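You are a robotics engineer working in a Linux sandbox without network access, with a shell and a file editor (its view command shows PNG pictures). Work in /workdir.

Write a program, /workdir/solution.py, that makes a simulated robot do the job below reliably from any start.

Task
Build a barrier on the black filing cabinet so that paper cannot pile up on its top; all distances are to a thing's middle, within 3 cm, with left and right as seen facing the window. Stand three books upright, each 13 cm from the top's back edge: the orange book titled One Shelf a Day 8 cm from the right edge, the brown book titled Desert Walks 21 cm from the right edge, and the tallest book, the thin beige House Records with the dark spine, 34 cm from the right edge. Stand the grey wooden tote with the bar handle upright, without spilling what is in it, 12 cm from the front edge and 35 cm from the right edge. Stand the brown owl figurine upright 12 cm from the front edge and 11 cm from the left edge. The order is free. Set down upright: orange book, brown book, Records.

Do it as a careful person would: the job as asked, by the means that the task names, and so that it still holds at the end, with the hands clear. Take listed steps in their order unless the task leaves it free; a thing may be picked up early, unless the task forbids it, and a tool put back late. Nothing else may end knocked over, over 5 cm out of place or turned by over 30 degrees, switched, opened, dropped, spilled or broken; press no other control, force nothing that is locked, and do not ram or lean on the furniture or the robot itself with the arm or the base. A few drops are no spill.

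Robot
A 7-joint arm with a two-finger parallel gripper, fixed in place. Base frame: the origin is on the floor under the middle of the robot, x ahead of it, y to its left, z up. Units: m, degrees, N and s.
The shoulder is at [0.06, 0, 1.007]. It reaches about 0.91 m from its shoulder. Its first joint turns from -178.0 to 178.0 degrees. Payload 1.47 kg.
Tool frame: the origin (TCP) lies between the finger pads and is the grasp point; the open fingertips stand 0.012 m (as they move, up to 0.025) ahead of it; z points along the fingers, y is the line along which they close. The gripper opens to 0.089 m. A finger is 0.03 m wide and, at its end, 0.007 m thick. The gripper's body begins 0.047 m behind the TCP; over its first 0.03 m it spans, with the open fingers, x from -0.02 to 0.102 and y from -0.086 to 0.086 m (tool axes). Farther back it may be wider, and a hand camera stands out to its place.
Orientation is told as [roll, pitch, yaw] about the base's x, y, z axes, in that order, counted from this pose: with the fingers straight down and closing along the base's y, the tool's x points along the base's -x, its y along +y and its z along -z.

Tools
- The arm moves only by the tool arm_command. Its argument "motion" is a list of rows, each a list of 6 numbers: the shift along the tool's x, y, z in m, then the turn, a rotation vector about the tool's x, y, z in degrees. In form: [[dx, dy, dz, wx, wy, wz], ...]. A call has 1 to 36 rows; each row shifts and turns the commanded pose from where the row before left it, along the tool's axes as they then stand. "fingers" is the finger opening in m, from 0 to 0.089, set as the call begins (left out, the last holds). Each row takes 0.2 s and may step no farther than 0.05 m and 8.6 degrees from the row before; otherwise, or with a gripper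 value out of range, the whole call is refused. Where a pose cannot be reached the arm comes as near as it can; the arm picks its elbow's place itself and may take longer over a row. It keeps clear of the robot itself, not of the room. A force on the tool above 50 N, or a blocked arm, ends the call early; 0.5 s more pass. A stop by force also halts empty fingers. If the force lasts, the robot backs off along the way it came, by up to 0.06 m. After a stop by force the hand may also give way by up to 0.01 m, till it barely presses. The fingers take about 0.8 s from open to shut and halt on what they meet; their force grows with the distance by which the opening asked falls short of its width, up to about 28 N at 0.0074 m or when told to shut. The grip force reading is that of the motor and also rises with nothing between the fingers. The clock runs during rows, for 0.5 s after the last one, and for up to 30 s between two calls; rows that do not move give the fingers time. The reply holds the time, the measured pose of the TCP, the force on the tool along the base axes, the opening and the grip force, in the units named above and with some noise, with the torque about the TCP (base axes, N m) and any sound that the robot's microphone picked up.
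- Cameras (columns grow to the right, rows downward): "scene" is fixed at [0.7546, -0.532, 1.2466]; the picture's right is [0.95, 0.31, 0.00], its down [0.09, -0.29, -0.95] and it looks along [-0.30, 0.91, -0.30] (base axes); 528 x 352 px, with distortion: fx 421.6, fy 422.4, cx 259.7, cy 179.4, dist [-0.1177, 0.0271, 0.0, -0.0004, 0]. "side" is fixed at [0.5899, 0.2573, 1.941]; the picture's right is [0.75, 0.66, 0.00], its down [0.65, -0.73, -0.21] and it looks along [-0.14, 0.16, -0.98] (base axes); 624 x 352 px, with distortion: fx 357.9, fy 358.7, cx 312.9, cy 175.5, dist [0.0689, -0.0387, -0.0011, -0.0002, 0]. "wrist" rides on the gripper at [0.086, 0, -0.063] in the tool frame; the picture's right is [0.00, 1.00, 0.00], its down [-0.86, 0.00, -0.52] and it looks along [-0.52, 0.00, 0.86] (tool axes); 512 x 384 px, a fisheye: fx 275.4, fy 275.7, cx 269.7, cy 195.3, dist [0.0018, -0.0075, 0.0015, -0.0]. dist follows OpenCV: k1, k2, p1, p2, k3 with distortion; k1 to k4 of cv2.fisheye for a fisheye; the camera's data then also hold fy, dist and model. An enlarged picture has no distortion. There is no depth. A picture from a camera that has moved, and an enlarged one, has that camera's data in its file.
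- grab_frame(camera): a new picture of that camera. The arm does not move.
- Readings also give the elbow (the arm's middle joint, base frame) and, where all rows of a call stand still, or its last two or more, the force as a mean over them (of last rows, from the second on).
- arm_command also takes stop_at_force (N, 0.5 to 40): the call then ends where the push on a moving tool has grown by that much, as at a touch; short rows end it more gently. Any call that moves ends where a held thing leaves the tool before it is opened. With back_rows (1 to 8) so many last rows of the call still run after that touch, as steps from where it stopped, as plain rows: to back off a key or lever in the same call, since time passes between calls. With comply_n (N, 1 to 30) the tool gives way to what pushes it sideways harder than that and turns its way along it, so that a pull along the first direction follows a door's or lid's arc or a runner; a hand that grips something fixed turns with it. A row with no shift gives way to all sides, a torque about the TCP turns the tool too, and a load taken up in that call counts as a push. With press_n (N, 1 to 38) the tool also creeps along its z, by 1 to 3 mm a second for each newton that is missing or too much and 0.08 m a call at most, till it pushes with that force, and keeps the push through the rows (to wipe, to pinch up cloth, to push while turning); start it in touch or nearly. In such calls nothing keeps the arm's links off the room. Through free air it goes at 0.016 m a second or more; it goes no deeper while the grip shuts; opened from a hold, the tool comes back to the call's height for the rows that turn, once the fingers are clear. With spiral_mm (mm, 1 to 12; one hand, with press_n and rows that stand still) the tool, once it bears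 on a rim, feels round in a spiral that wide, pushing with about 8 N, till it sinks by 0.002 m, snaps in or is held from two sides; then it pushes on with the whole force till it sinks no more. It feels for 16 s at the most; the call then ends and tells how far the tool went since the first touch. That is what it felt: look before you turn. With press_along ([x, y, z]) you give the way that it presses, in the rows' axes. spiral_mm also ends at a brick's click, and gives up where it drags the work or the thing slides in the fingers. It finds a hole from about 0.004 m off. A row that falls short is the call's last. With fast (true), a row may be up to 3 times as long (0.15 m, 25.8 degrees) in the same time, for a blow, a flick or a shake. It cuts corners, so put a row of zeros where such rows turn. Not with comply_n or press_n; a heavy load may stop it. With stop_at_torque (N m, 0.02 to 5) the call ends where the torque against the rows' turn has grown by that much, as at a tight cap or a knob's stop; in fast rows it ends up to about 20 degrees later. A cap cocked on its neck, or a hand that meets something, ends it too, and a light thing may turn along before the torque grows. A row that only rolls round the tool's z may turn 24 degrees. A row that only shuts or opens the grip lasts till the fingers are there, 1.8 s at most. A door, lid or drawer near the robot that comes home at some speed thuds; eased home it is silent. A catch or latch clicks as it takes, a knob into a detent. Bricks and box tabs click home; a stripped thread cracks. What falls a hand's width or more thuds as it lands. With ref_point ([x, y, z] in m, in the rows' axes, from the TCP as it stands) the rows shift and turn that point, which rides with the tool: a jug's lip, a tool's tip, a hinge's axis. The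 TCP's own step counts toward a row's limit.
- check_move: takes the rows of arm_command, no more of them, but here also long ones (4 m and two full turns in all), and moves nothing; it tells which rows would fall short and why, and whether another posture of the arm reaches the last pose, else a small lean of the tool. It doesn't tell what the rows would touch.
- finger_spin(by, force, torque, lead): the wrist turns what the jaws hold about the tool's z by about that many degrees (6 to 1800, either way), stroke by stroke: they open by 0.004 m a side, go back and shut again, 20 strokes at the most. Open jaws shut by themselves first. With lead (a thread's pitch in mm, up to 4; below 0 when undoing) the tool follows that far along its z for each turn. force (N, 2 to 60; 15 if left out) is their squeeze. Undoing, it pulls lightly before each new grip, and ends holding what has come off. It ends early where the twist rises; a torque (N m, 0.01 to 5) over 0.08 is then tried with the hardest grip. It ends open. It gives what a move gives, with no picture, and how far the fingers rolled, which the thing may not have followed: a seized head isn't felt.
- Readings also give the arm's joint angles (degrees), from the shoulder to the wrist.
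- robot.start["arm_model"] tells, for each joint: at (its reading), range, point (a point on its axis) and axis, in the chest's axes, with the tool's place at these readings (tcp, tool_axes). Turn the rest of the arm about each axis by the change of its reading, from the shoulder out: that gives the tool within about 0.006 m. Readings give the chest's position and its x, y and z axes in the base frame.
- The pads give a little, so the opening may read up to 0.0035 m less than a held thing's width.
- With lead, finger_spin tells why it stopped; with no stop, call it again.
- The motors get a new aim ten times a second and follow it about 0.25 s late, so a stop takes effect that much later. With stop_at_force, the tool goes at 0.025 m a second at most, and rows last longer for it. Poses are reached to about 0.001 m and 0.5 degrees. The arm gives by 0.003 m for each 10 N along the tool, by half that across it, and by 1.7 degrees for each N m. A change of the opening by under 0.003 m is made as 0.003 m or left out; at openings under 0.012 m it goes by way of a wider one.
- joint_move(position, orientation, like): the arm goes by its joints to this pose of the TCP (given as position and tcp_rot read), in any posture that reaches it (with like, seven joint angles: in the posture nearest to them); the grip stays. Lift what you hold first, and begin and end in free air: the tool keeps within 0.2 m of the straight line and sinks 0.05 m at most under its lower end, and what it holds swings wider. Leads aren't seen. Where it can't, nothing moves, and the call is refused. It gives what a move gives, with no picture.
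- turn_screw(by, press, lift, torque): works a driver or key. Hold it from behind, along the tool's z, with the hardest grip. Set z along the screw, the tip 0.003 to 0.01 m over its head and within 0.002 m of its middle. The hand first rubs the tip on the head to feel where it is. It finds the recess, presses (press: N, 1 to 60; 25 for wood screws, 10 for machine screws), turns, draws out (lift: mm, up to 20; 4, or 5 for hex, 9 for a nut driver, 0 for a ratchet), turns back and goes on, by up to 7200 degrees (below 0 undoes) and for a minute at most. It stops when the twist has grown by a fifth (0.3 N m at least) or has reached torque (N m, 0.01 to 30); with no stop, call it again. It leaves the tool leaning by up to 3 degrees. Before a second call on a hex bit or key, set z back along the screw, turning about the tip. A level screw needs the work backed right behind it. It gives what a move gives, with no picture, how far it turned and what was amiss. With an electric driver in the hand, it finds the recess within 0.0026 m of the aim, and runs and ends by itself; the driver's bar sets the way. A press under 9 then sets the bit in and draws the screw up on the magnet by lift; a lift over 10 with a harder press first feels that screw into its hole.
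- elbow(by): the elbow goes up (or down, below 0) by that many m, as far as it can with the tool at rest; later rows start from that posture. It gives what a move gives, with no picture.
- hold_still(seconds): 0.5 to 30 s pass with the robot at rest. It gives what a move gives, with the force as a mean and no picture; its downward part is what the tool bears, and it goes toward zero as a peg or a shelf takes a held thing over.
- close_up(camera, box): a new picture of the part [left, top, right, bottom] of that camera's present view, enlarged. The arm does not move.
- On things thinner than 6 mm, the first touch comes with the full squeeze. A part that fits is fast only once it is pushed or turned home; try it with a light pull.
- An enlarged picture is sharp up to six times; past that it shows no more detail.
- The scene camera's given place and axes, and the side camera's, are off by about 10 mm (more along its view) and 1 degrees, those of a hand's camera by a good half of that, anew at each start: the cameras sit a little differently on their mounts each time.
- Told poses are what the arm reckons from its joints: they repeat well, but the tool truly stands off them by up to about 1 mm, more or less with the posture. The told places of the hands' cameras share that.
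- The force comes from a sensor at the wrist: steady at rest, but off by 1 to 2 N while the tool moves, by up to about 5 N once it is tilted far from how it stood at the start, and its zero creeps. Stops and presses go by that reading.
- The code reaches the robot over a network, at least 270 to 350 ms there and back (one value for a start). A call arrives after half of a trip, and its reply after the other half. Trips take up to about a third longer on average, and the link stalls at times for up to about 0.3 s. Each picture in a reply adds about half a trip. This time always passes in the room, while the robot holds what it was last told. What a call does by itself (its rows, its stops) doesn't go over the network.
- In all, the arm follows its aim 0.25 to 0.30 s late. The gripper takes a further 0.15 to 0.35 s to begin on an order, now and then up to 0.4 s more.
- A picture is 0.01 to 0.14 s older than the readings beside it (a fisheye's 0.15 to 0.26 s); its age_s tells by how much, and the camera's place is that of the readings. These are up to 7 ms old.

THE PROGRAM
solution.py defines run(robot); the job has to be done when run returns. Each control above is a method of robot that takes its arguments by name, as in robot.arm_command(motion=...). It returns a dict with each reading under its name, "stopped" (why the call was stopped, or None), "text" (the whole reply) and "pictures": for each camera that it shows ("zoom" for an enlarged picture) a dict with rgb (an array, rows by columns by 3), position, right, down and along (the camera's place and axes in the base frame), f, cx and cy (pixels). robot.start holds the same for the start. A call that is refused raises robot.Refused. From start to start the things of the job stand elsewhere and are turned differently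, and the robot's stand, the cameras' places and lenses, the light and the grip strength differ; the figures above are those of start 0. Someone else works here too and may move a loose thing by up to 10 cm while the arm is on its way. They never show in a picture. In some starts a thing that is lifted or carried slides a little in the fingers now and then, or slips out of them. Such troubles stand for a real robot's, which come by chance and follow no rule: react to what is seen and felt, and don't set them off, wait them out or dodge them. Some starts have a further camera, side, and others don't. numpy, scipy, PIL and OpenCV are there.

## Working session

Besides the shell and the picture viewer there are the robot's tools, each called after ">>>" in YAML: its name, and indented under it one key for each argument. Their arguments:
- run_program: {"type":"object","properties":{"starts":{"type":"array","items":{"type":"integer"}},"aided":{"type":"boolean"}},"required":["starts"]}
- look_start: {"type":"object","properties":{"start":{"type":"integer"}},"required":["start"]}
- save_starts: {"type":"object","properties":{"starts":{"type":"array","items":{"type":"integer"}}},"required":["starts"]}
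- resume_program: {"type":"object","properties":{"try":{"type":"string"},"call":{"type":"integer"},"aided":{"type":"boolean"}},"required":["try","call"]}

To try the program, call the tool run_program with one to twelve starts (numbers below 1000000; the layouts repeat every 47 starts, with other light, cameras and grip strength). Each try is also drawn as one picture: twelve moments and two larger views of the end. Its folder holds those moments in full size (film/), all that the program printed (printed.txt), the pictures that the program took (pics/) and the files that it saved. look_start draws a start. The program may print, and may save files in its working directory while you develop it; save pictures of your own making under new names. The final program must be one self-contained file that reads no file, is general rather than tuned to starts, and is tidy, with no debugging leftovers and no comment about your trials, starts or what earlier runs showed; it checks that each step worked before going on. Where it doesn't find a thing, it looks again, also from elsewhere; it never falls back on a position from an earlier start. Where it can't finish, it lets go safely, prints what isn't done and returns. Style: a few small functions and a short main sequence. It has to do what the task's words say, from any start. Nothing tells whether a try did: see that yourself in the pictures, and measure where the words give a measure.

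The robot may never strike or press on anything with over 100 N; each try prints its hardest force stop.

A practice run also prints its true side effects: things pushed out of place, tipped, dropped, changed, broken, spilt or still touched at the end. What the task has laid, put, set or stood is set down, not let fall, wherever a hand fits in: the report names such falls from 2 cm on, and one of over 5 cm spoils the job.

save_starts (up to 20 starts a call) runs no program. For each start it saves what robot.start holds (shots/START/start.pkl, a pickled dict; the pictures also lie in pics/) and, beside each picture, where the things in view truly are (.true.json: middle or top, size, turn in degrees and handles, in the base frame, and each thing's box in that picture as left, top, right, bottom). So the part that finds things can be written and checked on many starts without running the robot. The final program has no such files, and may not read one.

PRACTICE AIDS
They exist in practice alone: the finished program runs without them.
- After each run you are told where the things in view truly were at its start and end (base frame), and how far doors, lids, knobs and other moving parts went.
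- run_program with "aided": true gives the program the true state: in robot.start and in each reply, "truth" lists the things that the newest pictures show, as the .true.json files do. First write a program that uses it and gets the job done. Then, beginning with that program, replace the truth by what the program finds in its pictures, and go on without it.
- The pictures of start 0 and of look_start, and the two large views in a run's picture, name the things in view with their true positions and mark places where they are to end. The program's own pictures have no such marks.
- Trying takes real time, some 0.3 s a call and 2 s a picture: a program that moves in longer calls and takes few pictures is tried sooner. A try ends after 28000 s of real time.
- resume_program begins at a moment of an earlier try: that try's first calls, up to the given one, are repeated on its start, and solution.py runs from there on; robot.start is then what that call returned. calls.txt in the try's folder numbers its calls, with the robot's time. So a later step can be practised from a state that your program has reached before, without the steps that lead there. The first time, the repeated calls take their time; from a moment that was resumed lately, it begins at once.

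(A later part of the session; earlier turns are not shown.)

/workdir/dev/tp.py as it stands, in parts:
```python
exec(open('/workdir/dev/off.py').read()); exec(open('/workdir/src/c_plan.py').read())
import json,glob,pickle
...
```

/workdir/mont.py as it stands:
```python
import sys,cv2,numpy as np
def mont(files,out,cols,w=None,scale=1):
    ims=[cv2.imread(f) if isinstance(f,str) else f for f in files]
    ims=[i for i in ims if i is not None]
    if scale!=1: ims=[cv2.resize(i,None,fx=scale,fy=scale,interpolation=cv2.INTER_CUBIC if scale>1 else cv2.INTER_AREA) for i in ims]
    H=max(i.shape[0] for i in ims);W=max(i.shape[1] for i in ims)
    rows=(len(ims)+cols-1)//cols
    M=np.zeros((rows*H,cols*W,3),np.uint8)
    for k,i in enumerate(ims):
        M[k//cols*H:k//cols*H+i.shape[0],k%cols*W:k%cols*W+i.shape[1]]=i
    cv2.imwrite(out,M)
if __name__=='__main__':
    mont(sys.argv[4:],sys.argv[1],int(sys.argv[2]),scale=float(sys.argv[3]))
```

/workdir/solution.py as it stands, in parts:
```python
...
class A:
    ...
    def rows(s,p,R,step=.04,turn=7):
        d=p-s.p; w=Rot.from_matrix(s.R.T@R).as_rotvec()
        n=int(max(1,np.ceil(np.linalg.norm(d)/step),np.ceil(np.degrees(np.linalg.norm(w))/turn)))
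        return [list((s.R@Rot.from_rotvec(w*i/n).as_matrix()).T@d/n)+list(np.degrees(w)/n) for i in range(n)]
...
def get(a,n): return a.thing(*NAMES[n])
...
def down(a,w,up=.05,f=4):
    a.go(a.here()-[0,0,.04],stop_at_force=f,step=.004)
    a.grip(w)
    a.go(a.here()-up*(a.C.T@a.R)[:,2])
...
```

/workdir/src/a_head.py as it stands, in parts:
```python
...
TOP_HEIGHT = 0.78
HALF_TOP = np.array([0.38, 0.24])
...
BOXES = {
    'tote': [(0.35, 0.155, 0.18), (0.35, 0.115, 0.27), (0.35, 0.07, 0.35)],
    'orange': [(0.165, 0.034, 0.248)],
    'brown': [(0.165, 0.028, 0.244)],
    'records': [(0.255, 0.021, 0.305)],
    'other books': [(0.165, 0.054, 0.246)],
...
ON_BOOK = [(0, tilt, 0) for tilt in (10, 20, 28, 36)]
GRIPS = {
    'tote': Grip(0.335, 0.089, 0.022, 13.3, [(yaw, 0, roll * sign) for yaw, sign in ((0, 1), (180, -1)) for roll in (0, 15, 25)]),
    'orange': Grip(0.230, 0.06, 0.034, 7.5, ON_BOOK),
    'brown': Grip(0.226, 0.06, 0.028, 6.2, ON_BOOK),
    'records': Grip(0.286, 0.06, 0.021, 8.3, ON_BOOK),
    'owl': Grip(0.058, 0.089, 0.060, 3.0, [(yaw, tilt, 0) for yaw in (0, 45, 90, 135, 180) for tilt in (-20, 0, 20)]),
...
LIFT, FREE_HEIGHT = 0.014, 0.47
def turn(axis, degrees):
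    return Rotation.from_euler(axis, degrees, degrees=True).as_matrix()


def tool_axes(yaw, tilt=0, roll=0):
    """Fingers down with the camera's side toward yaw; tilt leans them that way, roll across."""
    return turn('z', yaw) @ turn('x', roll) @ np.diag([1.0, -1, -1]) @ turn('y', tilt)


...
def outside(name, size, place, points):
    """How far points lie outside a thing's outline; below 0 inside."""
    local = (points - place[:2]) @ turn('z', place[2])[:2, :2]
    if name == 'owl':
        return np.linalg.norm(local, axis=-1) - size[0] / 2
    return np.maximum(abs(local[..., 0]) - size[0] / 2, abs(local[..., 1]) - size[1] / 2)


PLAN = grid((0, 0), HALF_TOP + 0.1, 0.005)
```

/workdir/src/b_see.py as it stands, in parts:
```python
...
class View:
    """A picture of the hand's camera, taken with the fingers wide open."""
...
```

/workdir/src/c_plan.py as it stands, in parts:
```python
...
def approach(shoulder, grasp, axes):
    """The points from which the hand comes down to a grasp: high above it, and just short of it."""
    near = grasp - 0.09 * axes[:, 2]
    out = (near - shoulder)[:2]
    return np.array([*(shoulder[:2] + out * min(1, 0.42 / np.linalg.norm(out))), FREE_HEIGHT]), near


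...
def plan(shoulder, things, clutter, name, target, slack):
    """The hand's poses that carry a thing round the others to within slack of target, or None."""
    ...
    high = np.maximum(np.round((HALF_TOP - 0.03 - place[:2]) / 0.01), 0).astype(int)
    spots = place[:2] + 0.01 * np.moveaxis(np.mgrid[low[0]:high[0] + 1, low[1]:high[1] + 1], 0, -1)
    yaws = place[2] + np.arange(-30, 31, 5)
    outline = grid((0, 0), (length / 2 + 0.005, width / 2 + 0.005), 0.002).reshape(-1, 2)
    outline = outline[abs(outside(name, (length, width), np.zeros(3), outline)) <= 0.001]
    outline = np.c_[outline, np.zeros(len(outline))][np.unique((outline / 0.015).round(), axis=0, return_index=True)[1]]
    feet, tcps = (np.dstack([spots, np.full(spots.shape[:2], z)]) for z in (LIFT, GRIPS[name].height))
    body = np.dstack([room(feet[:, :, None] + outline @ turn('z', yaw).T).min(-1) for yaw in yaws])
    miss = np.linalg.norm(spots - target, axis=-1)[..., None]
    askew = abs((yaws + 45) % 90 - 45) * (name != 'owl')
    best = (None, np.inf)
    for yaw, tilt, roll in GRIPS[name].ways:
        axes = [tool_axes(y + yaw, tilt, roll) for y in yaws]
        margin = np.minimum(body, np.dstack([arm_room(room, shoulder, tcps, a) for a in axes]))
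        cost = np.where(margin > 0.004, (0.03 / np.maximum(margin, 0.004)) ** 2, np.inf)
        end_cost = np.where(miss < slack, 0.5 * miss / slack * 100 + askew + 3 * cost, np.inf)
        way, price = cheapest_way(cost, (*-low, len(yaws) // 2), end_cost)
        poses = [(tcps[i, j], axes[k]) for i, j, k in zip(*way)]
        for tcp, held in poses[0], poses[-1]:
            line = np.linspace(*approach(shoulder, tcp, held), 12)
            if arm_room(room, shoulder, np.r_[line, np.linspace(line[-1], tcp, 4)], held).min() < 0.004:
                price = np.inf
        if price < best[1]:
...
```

View /workdir/v/o.png

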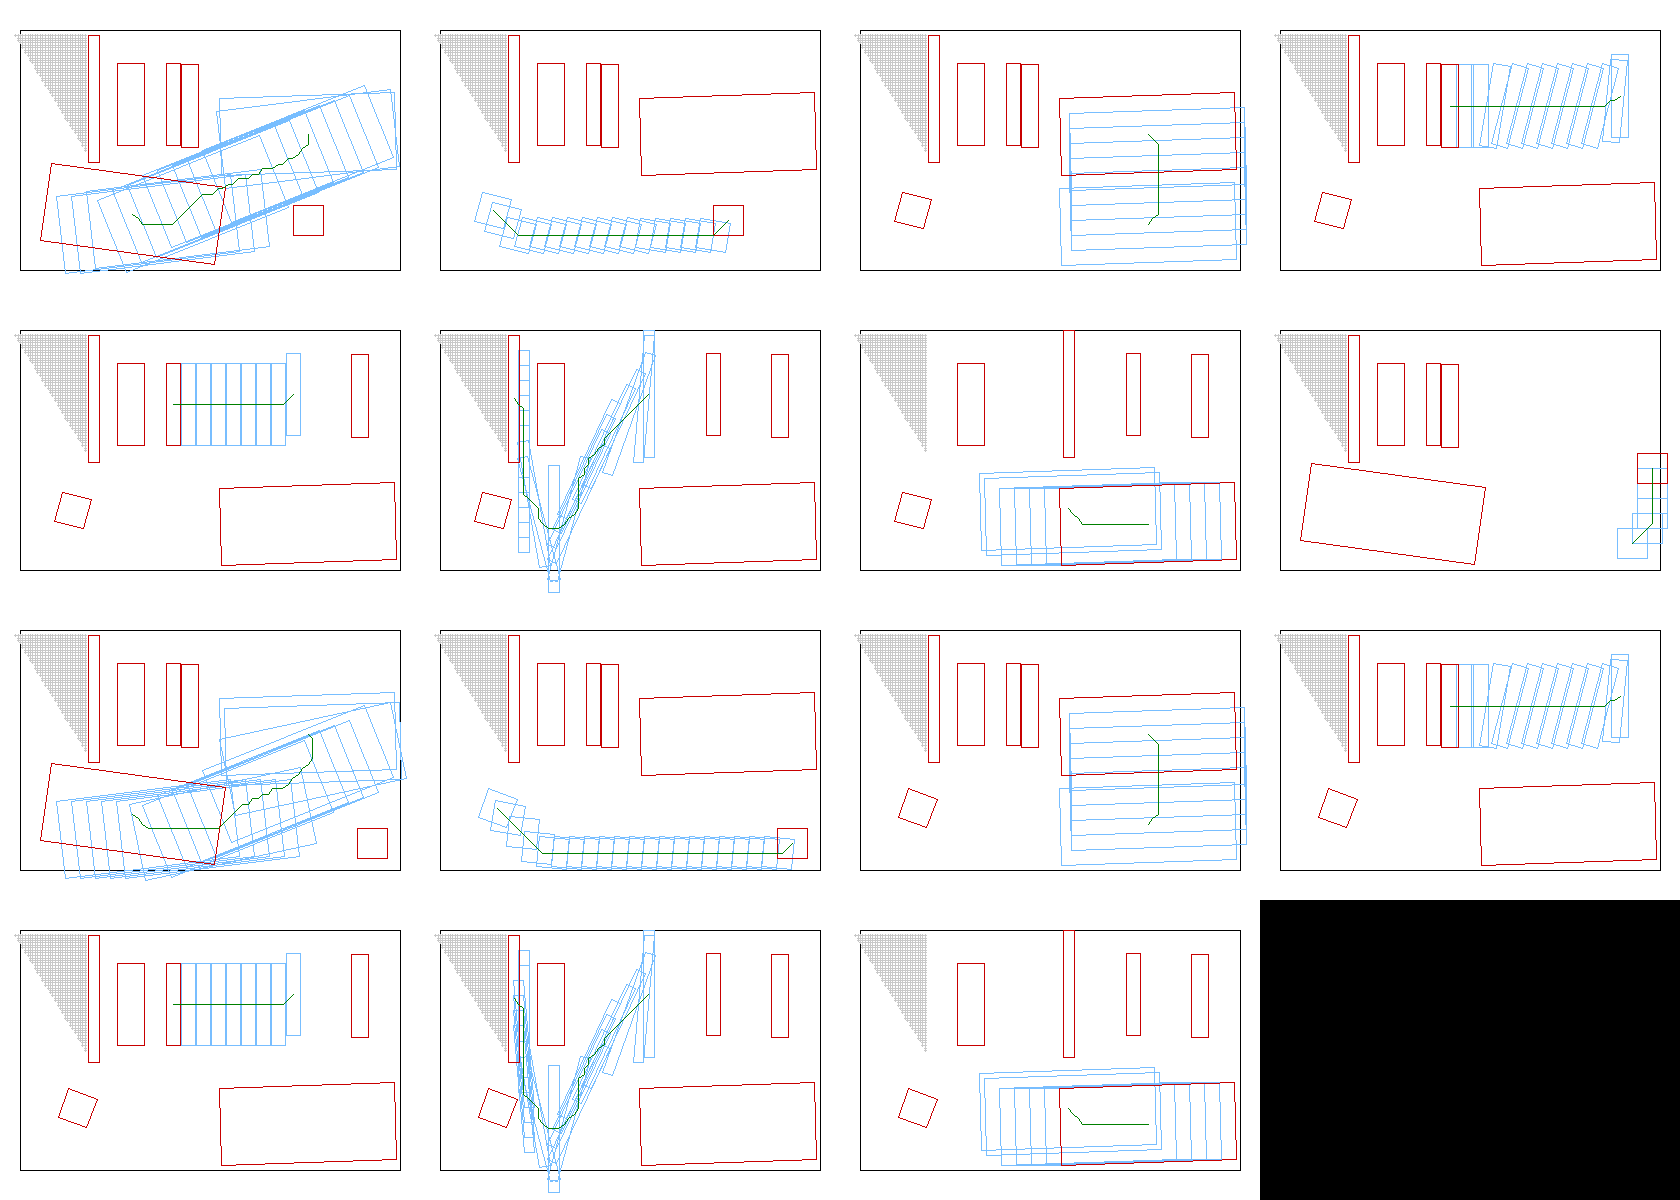

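```bash
cd /workdir; python3 - <<'E'
s=open('src/c_plan.py').read()
s=s.replace('''    miss = np.linalg.norm(spots - target, axis=-1)[..., None]
''','''    body = np.minimum(body, (HALF_TOP - abs(spots)).min(-1, keepdims=True) - 0.015)
    miss = np.linalg.norm(spots - target, axis=-1)[..., None]
    needed = np.clip(0.25 * np.linalg.norm(spots - place[:2], axis=-1), 0.002, 0.009)[..., None]
''')
s=s.replace("np.where(margin > 0.004, (0.03 / np.maximum(margin, 0.004)) ** 2, np.inf)","np.where(margin > needed, (0.03 / np.maximum(margin, needed)) ** 2, np.inf)")
open('src/c_plan.py','w').write(s)
E
cat > src/d_act.py <<'E'


# ---------------------------------------------------------------- moving

class Rig:
    """The robot, read and moved in the top's frame, and what it last saw on the top."""

    def __init__(self, robot):
        self.robot, self.reading = robot, robot.start
        self.origin, self.axes, self.mount = np.array([0, 0, TOP_HEIGHT]), np.eye(3), np.zeros(6)
        self.things, self.clutter = {}, None

    def shoulder(self):
        start = self.robot.start
        return (np.add(start['chest position'], start['arm_model']['point'][1]) - self.origin) @ self.axes

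    def pose(self):
        axes = turn('xyz', self.reading['tcp_rot']) @ tool_axes(180)
        return (self.reading['position'] - self.origin) @ self.axes, self.axes.T @ axes

    def load(self):
        return -self.reading['force'][2]

    def look(self):
        return View(self, self.robot.grab_frame(camera='wrist')['pictures']['wrist'])

    def fingers(self, opening):
        self.reading = self.robot.arm_command(motion=[[0] * 6], fingers=opening)

    def move(self, poses, step=0.03, **options):
        """Go straight from pose to pose; False if something stopped the hand."""
        (position, axes), rows = self.pose(), []
        for goal, goal_axes in poses:
            swing = Rotation.from_matrix(axes.T @ goal_axes).as_rotvec()
            n = int(max(np.linalg.norm(goal - position) / step, np.degrees(np.linalg.norm(swing)) / 6)) + 1
            for i in range(n):
                shift = (goal - position) @ axes @ Rotation.from_rotvec(swing * i / n).as_matrix()
                rows.append((np.r_[shift, np.degrees(swing)] / n).tolist())
            position, axes = goal, goal_axes
        for first in range(0, len(rows), 36):
            self.reading = self.robot.arm_command(motion=rows[first:first + 36], **options)
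            if self.reading['stopped']:
                return False
        return True

    def rise(self, by, step=0.004, **options):
        position, axes = self.pose()
        return self.move([(position + [0, 0, by], axes)], step, **options)

    def fly(self, position, axes):
        """Go through the free air above the things, ending with the elbow up."""
        target, turned = self.origin + self.axes @ position, self.axes @ axes
        out = self.axes @ (position - self.shoulder())
        heading = np.degrees(np.arctan2(out[1], out[0]))
        twist = (heading - np.degrees(np.arctan2(-turned[0, 1], turned[1, 1])) + 360) % 360 - 180
        try:
            self.reading = self.robot.joint_move(
                position=target.tolist(), like=[heading, -20, 0, 90, 0, 90, twist],
                orientation=Rotation.from_matrix(turned @ tool_axes(180).T).as_euler('xyz', degrees=True).tolist())
        except self.robot.Refused:
            self.move([(position, axes)])


def reach_round(rig, name, grasp, axes):
    """Bring the open fingers round a thing; a book too near its neighbour is first tipped aside."""
    grip, (_, thickness, height) = GRIPS[name], BOXES[name][-1]
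    aside = np.zeros(3)
    if grip.ways is ON_BOOK:
        for sign in (-1, 1):
            face = (grasp + sign * thickness / 2 * axes[:, 1])[:2]
            gap = min(outside(n, BOXES[n][0], p, face) for n, p in rig.things.items() if n != name)
            aside -= sign * max(0, (grip.opening - thickness) / 2 + 0.015 - gap) * axes[:, 1]
    rig.fingers(grip.opening)
    if aside.any():
        rig.move([(np.r_[grasp[:2], height + 0.032], axes)], 0.01)
        rig.move([(np.r_[grasp[:2], height + 0.008], axes)], 0.002, stop_at_force=2)
        rig.rise(0.0015)
        rig.move([(np.r_[(grasp + aside)[:2], rig.pose()[0][2]], axes)], 0.003)
    return rig.move([(grasp + aside, axes)], 0.005, stop_at_force=8)


def carry(rig, name, poses):
    """Grip, carry along the poses for as long as the thing hangs free, and set it down."""
    grip, tare = GRIPS[name], rig.load()
    rig.fingers(0)
    if abs(rig.reading['opening'] - grip.width) > 0.006:
        return
    try:
        rig.rise(LIFT)
        here = rig.pose()[0]
        ahead = [(tcp + [0, 0, LIFT], axes) for tcp, axes in poses]
        ahead = ahead[np.argmin([np.linalg.norm(tcp - here) for tcp, _ in ahead[:-1]]) + 1:]
        while ahead and rig.load() - tare > 0.7 * grip.weight:
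            if not rig.move(ahead[:4], stop_at_force=min(4, 0.75 * grip.weight)):
                break
            ahead = ahead[4:]
        if rig.load() - tare < 0.7 * grip.weight or ahead:
            rig.rise(LIFT)
    finally:
        while rig.load() - tare > 0.3 * grip.weight and rig.pose()[0][2] > grip.height - 0.005:
            rig.rise(-0.003)


def withdraw(rig, opening):
    rig.fingers(opening)
    position, axes = rig.pose()
    high, near = approach(rig.shoulder(), position, axes)
    rig.move([(near, axes)], 0.015)
    rig.move([(high, axes)], fingers=WIDE)
E
cat > src/e_main.py <<'E'


def bring(rig, name, target, slack):
    for _ in range(8):
        if np.linalg.norm(rig.things[name][:2] - target) < slack + 0.005:
            return True
        poses = plan(rig.shoulder(), rig.things, rig.clutter, name, target, slack)
        say('PLAN', name, poses[1:])
        poses = poses[0]
        if poses is None:
            return False
        grasp, axes = poses[0]
        high, near = approach(rig.shoulder(), grasp, axes)
        rig.fly(high, axes)
        rig.move([(near, axes)])
        if still_there(rig, name):
            if reach_round(rig, name, grasp, axes):
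                carry(rig, name, poses)
            withdraw(rig, GRIPS[name].opening)
        else:
            rig.move([(high, axes)])
        survey(rig)
    return False


def build(rig):
    if not bring(rig, 'owl', GOALS['owl'], 0.012):
        if not bring(rig, 'tote', (0.19, 0.03), 0.05):
            bring(rig, 'owl', (0.32, -0.19), 0.03)
            bring(rig, 'tote', (0.19, 0.03), 0.05)
        bring(rig, 'owl', GOALS['owl'], 0.012)
    bring(rig, 'tote', (0.19, -0.15), 0.04)
    for name in ('orange', 'brown', 'records', 'tote'):
        bring(rig, name, GOALS[name], 0.012)


def run(robot):
    rig = Rig(robot)
    find_top(rig)
    survey(rig)
    build(rig)
E
cat >> src/a_head.py <<'E'
WIDE = 0.089
GOALS = {'orange': (.3, .11), 'brown': (.17, .11), 'records': (.04, .11), 'tote': (.03, -.12), 'owl': (-.27, -.12)}
SURVEY = [((-0.26, -0.14, 0.50), 140), ((-0.09, -0.12, 0.54), 70), ((0.09, -0.12, 0.54), 110), ((0.25, -0.15, 0.50), 40)]
E
cat > dev/hook.py <<'E'


# ---- development harness
import pickle as _pickle, time as _time
_out = open('out.txt', 'w'); _log = []; _truth = {}
np.set_printoptions(precision=3, suppress=True, linewidth=200)
def say(*x): _out.write(' '.join(map(str, x)) + '\n'); _out.flush()
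_NAMES={('hardback book',.034):'orange',('hardback book',.028):'brown',('hardback book',.03):'grey1',('hardback book',.022):'grey2',('record book',.021):'records',('wooden tote',.35):'tote',('owl figurine',.06):'owl',('granite wedge',.144):'wedge'}
_frame = []
def _note(r):
    for t in r.get('truth') or []:
        if t['name'] == 'filing cabinet top' and not _frame: _frame.extend([np.array(t['top']), turn('z', t['yaw'])])
    for t in r.get('truth') or []:
        n = _NAMES.get((t['name'], t.get('size', [0])[0]))
        if n and _frame:
            p = (np.array(t['centre']) - _frame[0]) @ _frame[1]
            new = np.array([p[0], p[1], t['yaw'] + 45, p[2], t['tilt']])
            if n not in _truth or abs(new - _truth[n])[[0, 1, 3]].max() > .0025 or new[4] != _truth[n][4]: say('    *', n, new)
            _truth[n] = new
class _Spy:
    def __init__(s, robot): s._r = robot; s.start = robot.start; s.Refused = robot.Refused; s.rig = None; _note(robot.start); _log.append(robot.start)
    def __getattr__(s, name):
        def call(**kw):
            try: r = getattr(s._r, name)(**kw)
            except s.Refused as e:
                say('REFUSED', name, e); raise
            r['call'] = (name, kw); _log.append(r); _note(r)
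            if 'position' in r:
                o, c = (s.rig.origin, s.rig.axes)
                extra = [l for l in r['text'].split('\n') if l.split(':')[0] not in r]
                say(len(_log) - 1, name[:3], len(kw.get('motion', [])), {k: v for k, v in kw.items() if k in ('fingers', 'stop_at_force')} or '', ((r['position'] - o) @ c * 1000).round().astype(int), 'F', (np.array(r['force']) @ c).round(1), 'T', (np.array(r['ft_torque']) @ c).round(2), r['opening'], r['grasp_force'], np.round(r['joint angles']).astype(int) if name == 'joint_move' else '', r['clock'], (r['stopped'] or '')[:60], extra or '')
            return r
        return call
_Rig = Rig
class Rig(_Rig):
    def __init__(s, robot): robot.rig = s; super().__init__(robot)
_run = run
def run(robot):
    try: _run(_Spy(robot))
    finally: _pickle.dump(_log, open('log.pkl', 'wb'))
def true_things():
    t = {n: _truth[n][:3] + [0, 0, 90 * (n in ('orange', 'brown', 'records'))] for n in ('tote', 'orange', 'brown', 'records', 'owl')}
    t['owl'][2] = 0
    t['other books'] = np.array([(_truth['grey1'][0] + _truth['grey2'][0] + .004) / 2, _truth['grey1'][1], 90])
    return t
E
cat > dev/aid.py <<'E'
def find_top(rig):
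    position, axes = rig.pose()
    rig.move([(np.r_[position[:2], FREE_HEIGHT], axes)], fingers=WIDE)
    out = position - rig.shoulder()
    heading = np.degrees(np.arctan2(out[1], out[0]))
    rig.fly(rig.shoulder() * [1, 1, 0] + turn('z', heading) @ [0.38, 0, 0.58], tool_axes(heading, 36))
    rig.look()
    rig.origin, rig.axes = _frame
def survey(rig):
    say('SURVEY')
    for position, yaw in SURVEY:
        rig.fly(np.array(position), tool_axes(yaw, 31)); rig.look()
    rig.things = true_things()
    rig.clutter = (PLAN[...,0]<-.249)&(PLAN[...,1]<.232)&((PLAN[...,1]+.002)/.234>(-.249-PLAN[...,0])/.144)
def still_there(rig, name):
    say('LASTLOOK', name)
    rig.look()
    return np.linalg.norm(true_things()[name][:2] - rig.things[name][:2]) < .005
E
cat > build.sh <<'E'
#!/bin/bash
cd /workdir; cat src/*.py > solution.py
for f in "$@"; do cat dev/$f.py >> solution.py; done
python3 -c "import ast;ast.parse(open('solution.py').read())"; wc -l solution.py
E
chmod +x build.sh; ./build.sh hook aid
```

```text
486 solution.py
```

>>> run_program:
  starts: [13]
  aided: true

```text
start 13: the program crashed; ended at 18 s after 11 calls; force stops 0; side effects: none; picture: runs/008_start13/film.png
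truly, at the start (base frame, m): hardback book middle [0.483, 0.478, 0.904], turned -45.0 degrees; filing cabinet top top [0.449, 0.386, 0.78], turned -45.0 degrees; hardback book middle [0.462, 0.503, 0.902], turned -45.0 degrees; record book middle [0.357, 0.623, 0.932], turned -45.0 degrees; wooden tote middle [0.249, 0.405, 0.955], turned -53.0 degrees; owl figurine middle [0.682, 0.103, 0.831], turned 105.0 degrees; hang tag middle [0.329, 0.3, 1.08], turned to 0.0 degrees (shut -80.0, open 80.0)
truly, at the end (base frame, m): hardback book middle [0.483, 0.478, 0.904], turned -45.0 degrees; filing cabinet top top [0.449, 0.386, 0.78], turned -45.0 degrees; hardback book middle [0.462, 0.503, 0.902], turned -45.0 degrees; record book middle [0.357, 0.623, 0.932], turned -45.0 degrees; wooden tote middle [0.249, 0.405, 0.955], turned -53.0 degrees; owl figurine middle [0.682, 0.103, 0.831], turned 105.0 degrees; hang tag middle [0.329, 0.3, 1.08], turned to 0.0 degrees (shut -80.0, open 80.0)
truly, parts that move: hang tag turns from -80 (shut) to 80 (open) degrees: 0 at the start, 0 to 0 on the way, 0 at the end
Traceback (most recent call last):
  File "solution.py", line 462, in run
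    try: _run(_Spy(robot))
         ~~~~^^^^^^^^^^^^^
  File "solution.py", line 422, in run
    survey(rig)
    ~~~~~~^^^^^
  File "solution.py", line 481, in survey
    rig.things = true_things()
                 ~~~~~~~~~~~^^
  File "solution.py", line 467, in true_things
    t['other books'] = np.array([(_truth['grey1'][0] + _truth['grey2'][0] + .004) / 2, _truth['grey1'][1], 90])
                                  ~~~~~~^^^^^^^^^
KeyError: 'grey1'
```

```bash
cd /workdir; cat runs/008_start13/out.txt; ls runs/008_start13 runs/008_start13/pics; python3 mont.py v/o.png 3 1 runs/008_start13/pics/*wrist.png
```

```text
    * orange [-0.041  0.089  0.     0.124  0.   ]
    * brown [-0.074  0.092  0.     0.122  0.   ]
    * records [-0.233  0.103  0.     0.152  0.   ]
    * tote [-0.155 -0.128 -8.     0.175  0.   ]
    * owl [  0.365  -0.035 150.      0.051   0.   ]
1 arm 5 {'fingers': 0.089} [391 -26 470] F [-0.1  0.2  0. ] T [-0.03 -0.01  0.  ] 0.0887 0.1  1.7  
2 joi 0  [439 -30 580] F [-0.3 -0.1  0.3] T [ 0.02 -0.01  0.01] 0.0887 0.1 [ -5 -29   0  91   0  82   0] 5.7  
SURVEY
4 joi 0  [-260 -140  500] F [0.4 0.  0. ] T [-0.    0.04  0.02] 0.0887 0.2 [ 76 -14  -3  91  11  74 -22] 8.8  
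6 joi 0  [ -90 -120  540] F [-0.1 -0.1  0. ] T [ 0.01 -0.01  0.01] 0.0887 0.1 [ 54 -15  10  84 -17  87  37] 11.5  
8 joi 0  [  90 -120  540] F [-0.1 -0.3  0.1] T [ 0.03 -0.01 -0.01] 0.0887 0.0 [ 41 -15 -14  84  15  86 -36] 14.5  
10 joi 0  [ 250 -150  500] F [-0.1 -0.3  0.2] T [0.01 0.   0.01] 0.0887 0.2 [ 24 -16  -4  93 -14  75  24] 17.3  
runs/008_start13:
calls.txt
film
film.png
log.pkl
out.txt
pics
printed.txt
solution.py

runs/008_start13/pics:
000_scene.json
000_scene.png
000_side.json
000_side.png
000_wrist.json
000_wrist.png
004_wrist.json
004_wrist.png
006_wrist.json
006_wrist.png
009_wrist.json
009_wrist.png
011_wrist.json
011_wrist.png
014_wrist.json
014_wrist.png
```

View /workdir/v/o.png

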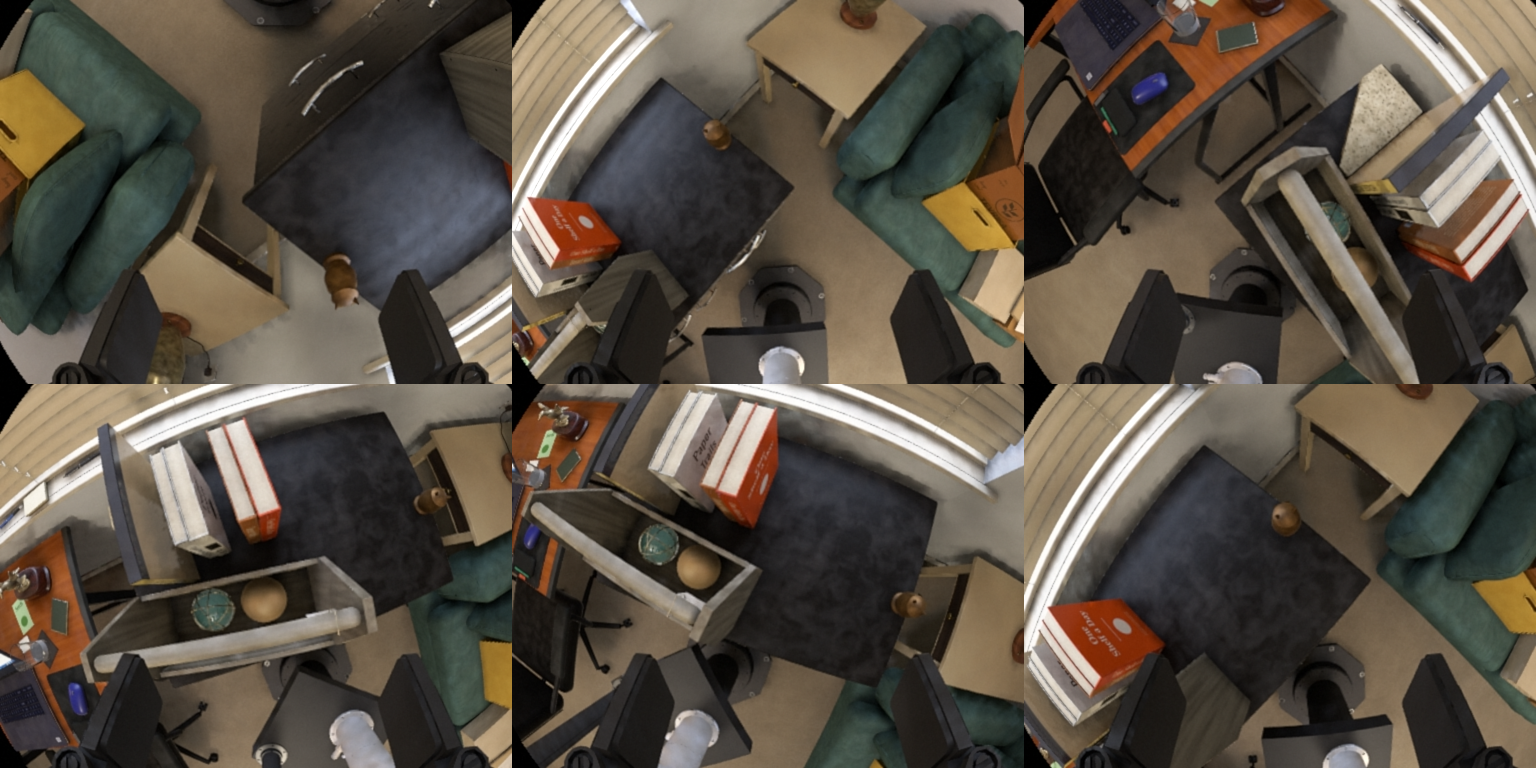

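```bash
cd /workdir; python3 - <<'E'
s=open('dev/hook.py').read()
s=s.replace("np.array([(_truth['grey1'][0] + _truth['grey2'][0] + .004) / 2, _truth['grey1'][1], 90])","np.array([-.1585, .092, 90])")
open('dev/hook.py','w').write(s)
s=open('src/a_head.py').read()
s=s[:s.index('SURVEY =')]+"SURVEY = [((-0.26, -0.12, 0.52), 130), ((-0.09, -0.12, 0.55), 60), ((0.06, -0.12, 0.55), 120), ((0.22, -0.13, 0.52), 50)]\n"
open('src/a_head.py','w').write(s)
E
./build.sh hook aid
```

```text
486 solution.py
```

>>> run_program:
  starts: [13]
  aided: true

```text
start 13: the program ran to its end; ended at 989 s after 499 calls; force stops 0; side effects: none; picture: runs/009_start13/film.png
truly, at the start (base frame, m): hardback book middle [0.483, 0.478, 0.904], turned -45.0 degrees; filing cabinet top top [0.449, 0.386, 0.78], turned -45.0 degrees; hardback book middle [0.462, 0.503, 0.902], turned -45.0 degrees; record book middle [0.357, 0.623, 0.932], turned -45.0 degrees; wooden tote middle [0.249, 0.405, 0.955], turned -53.0 degrees; owl figurine middle [0.682, 0.103, 0.831], turned 105.0 degrees; hang tag middle [0.329, 0.3, 1.08], turned to 0.0 degrees (shut -80.0, open 80.0)
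truly, at the end (base frame, m): hardback book middle [0.739, 0.255, 0.904], turned -44.0 degrees; filing cabinet top top [0.449, 0.386, 0.78], turned -45.0 degrees; hardback book middle [0.646, 0.347, 0.902], turned -45.0 degrees; record book middle [0.55, 0.432, 0.932], turned -45.0 degrees; wooden tote middle [0.383, 0.277, 0.955], turned -43.0 degrees; owl figurine middle [0.167, 0.493, 0.831], turned 94.0 degrees; hang tag middle [0.48, 0.188, 1.08], turned to 1.0 degrees (shut -80.0, open 80.0)
truly, parts that move: hang tag turns from -80 (shut) to 80 (open) degrees: 0 at the start, -9.1 to 4 on the way, 1 at the end; upper file drawer slides from 0 (shut) to 360 (open) mm: 0 at the start, 0 to 0 on the way, 0 at the end; fourth blind slat turns from 0 (shut) to 85 (open) degrees: 0 at the start, 0 to 0 on the way, 0 at the end; fifth blind slat turns from 0 (shut) to 85 (open) degrees: 0 at the start, 0 to 0 on the way, 0 at the end; third blind slat turns from 0 (shut) to 85 (open) degrees: 0 at the start, 0 to 0 on the way, 0 at the end; sixth blind slat turns from 0 (shut) to 85 (open) degrees: 0 at the start, 0 to 0 on the way, 0 at the end; second blind slat turns from 0 (shut) to 85 (open) degrees: 0 at the start, 0 to 0 on the way, 0 at the end; first blind slat turns from 0 (shut) to 85 (open) degrees: 0 at the start, 0 to 0 on the way, 0 at the end
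```

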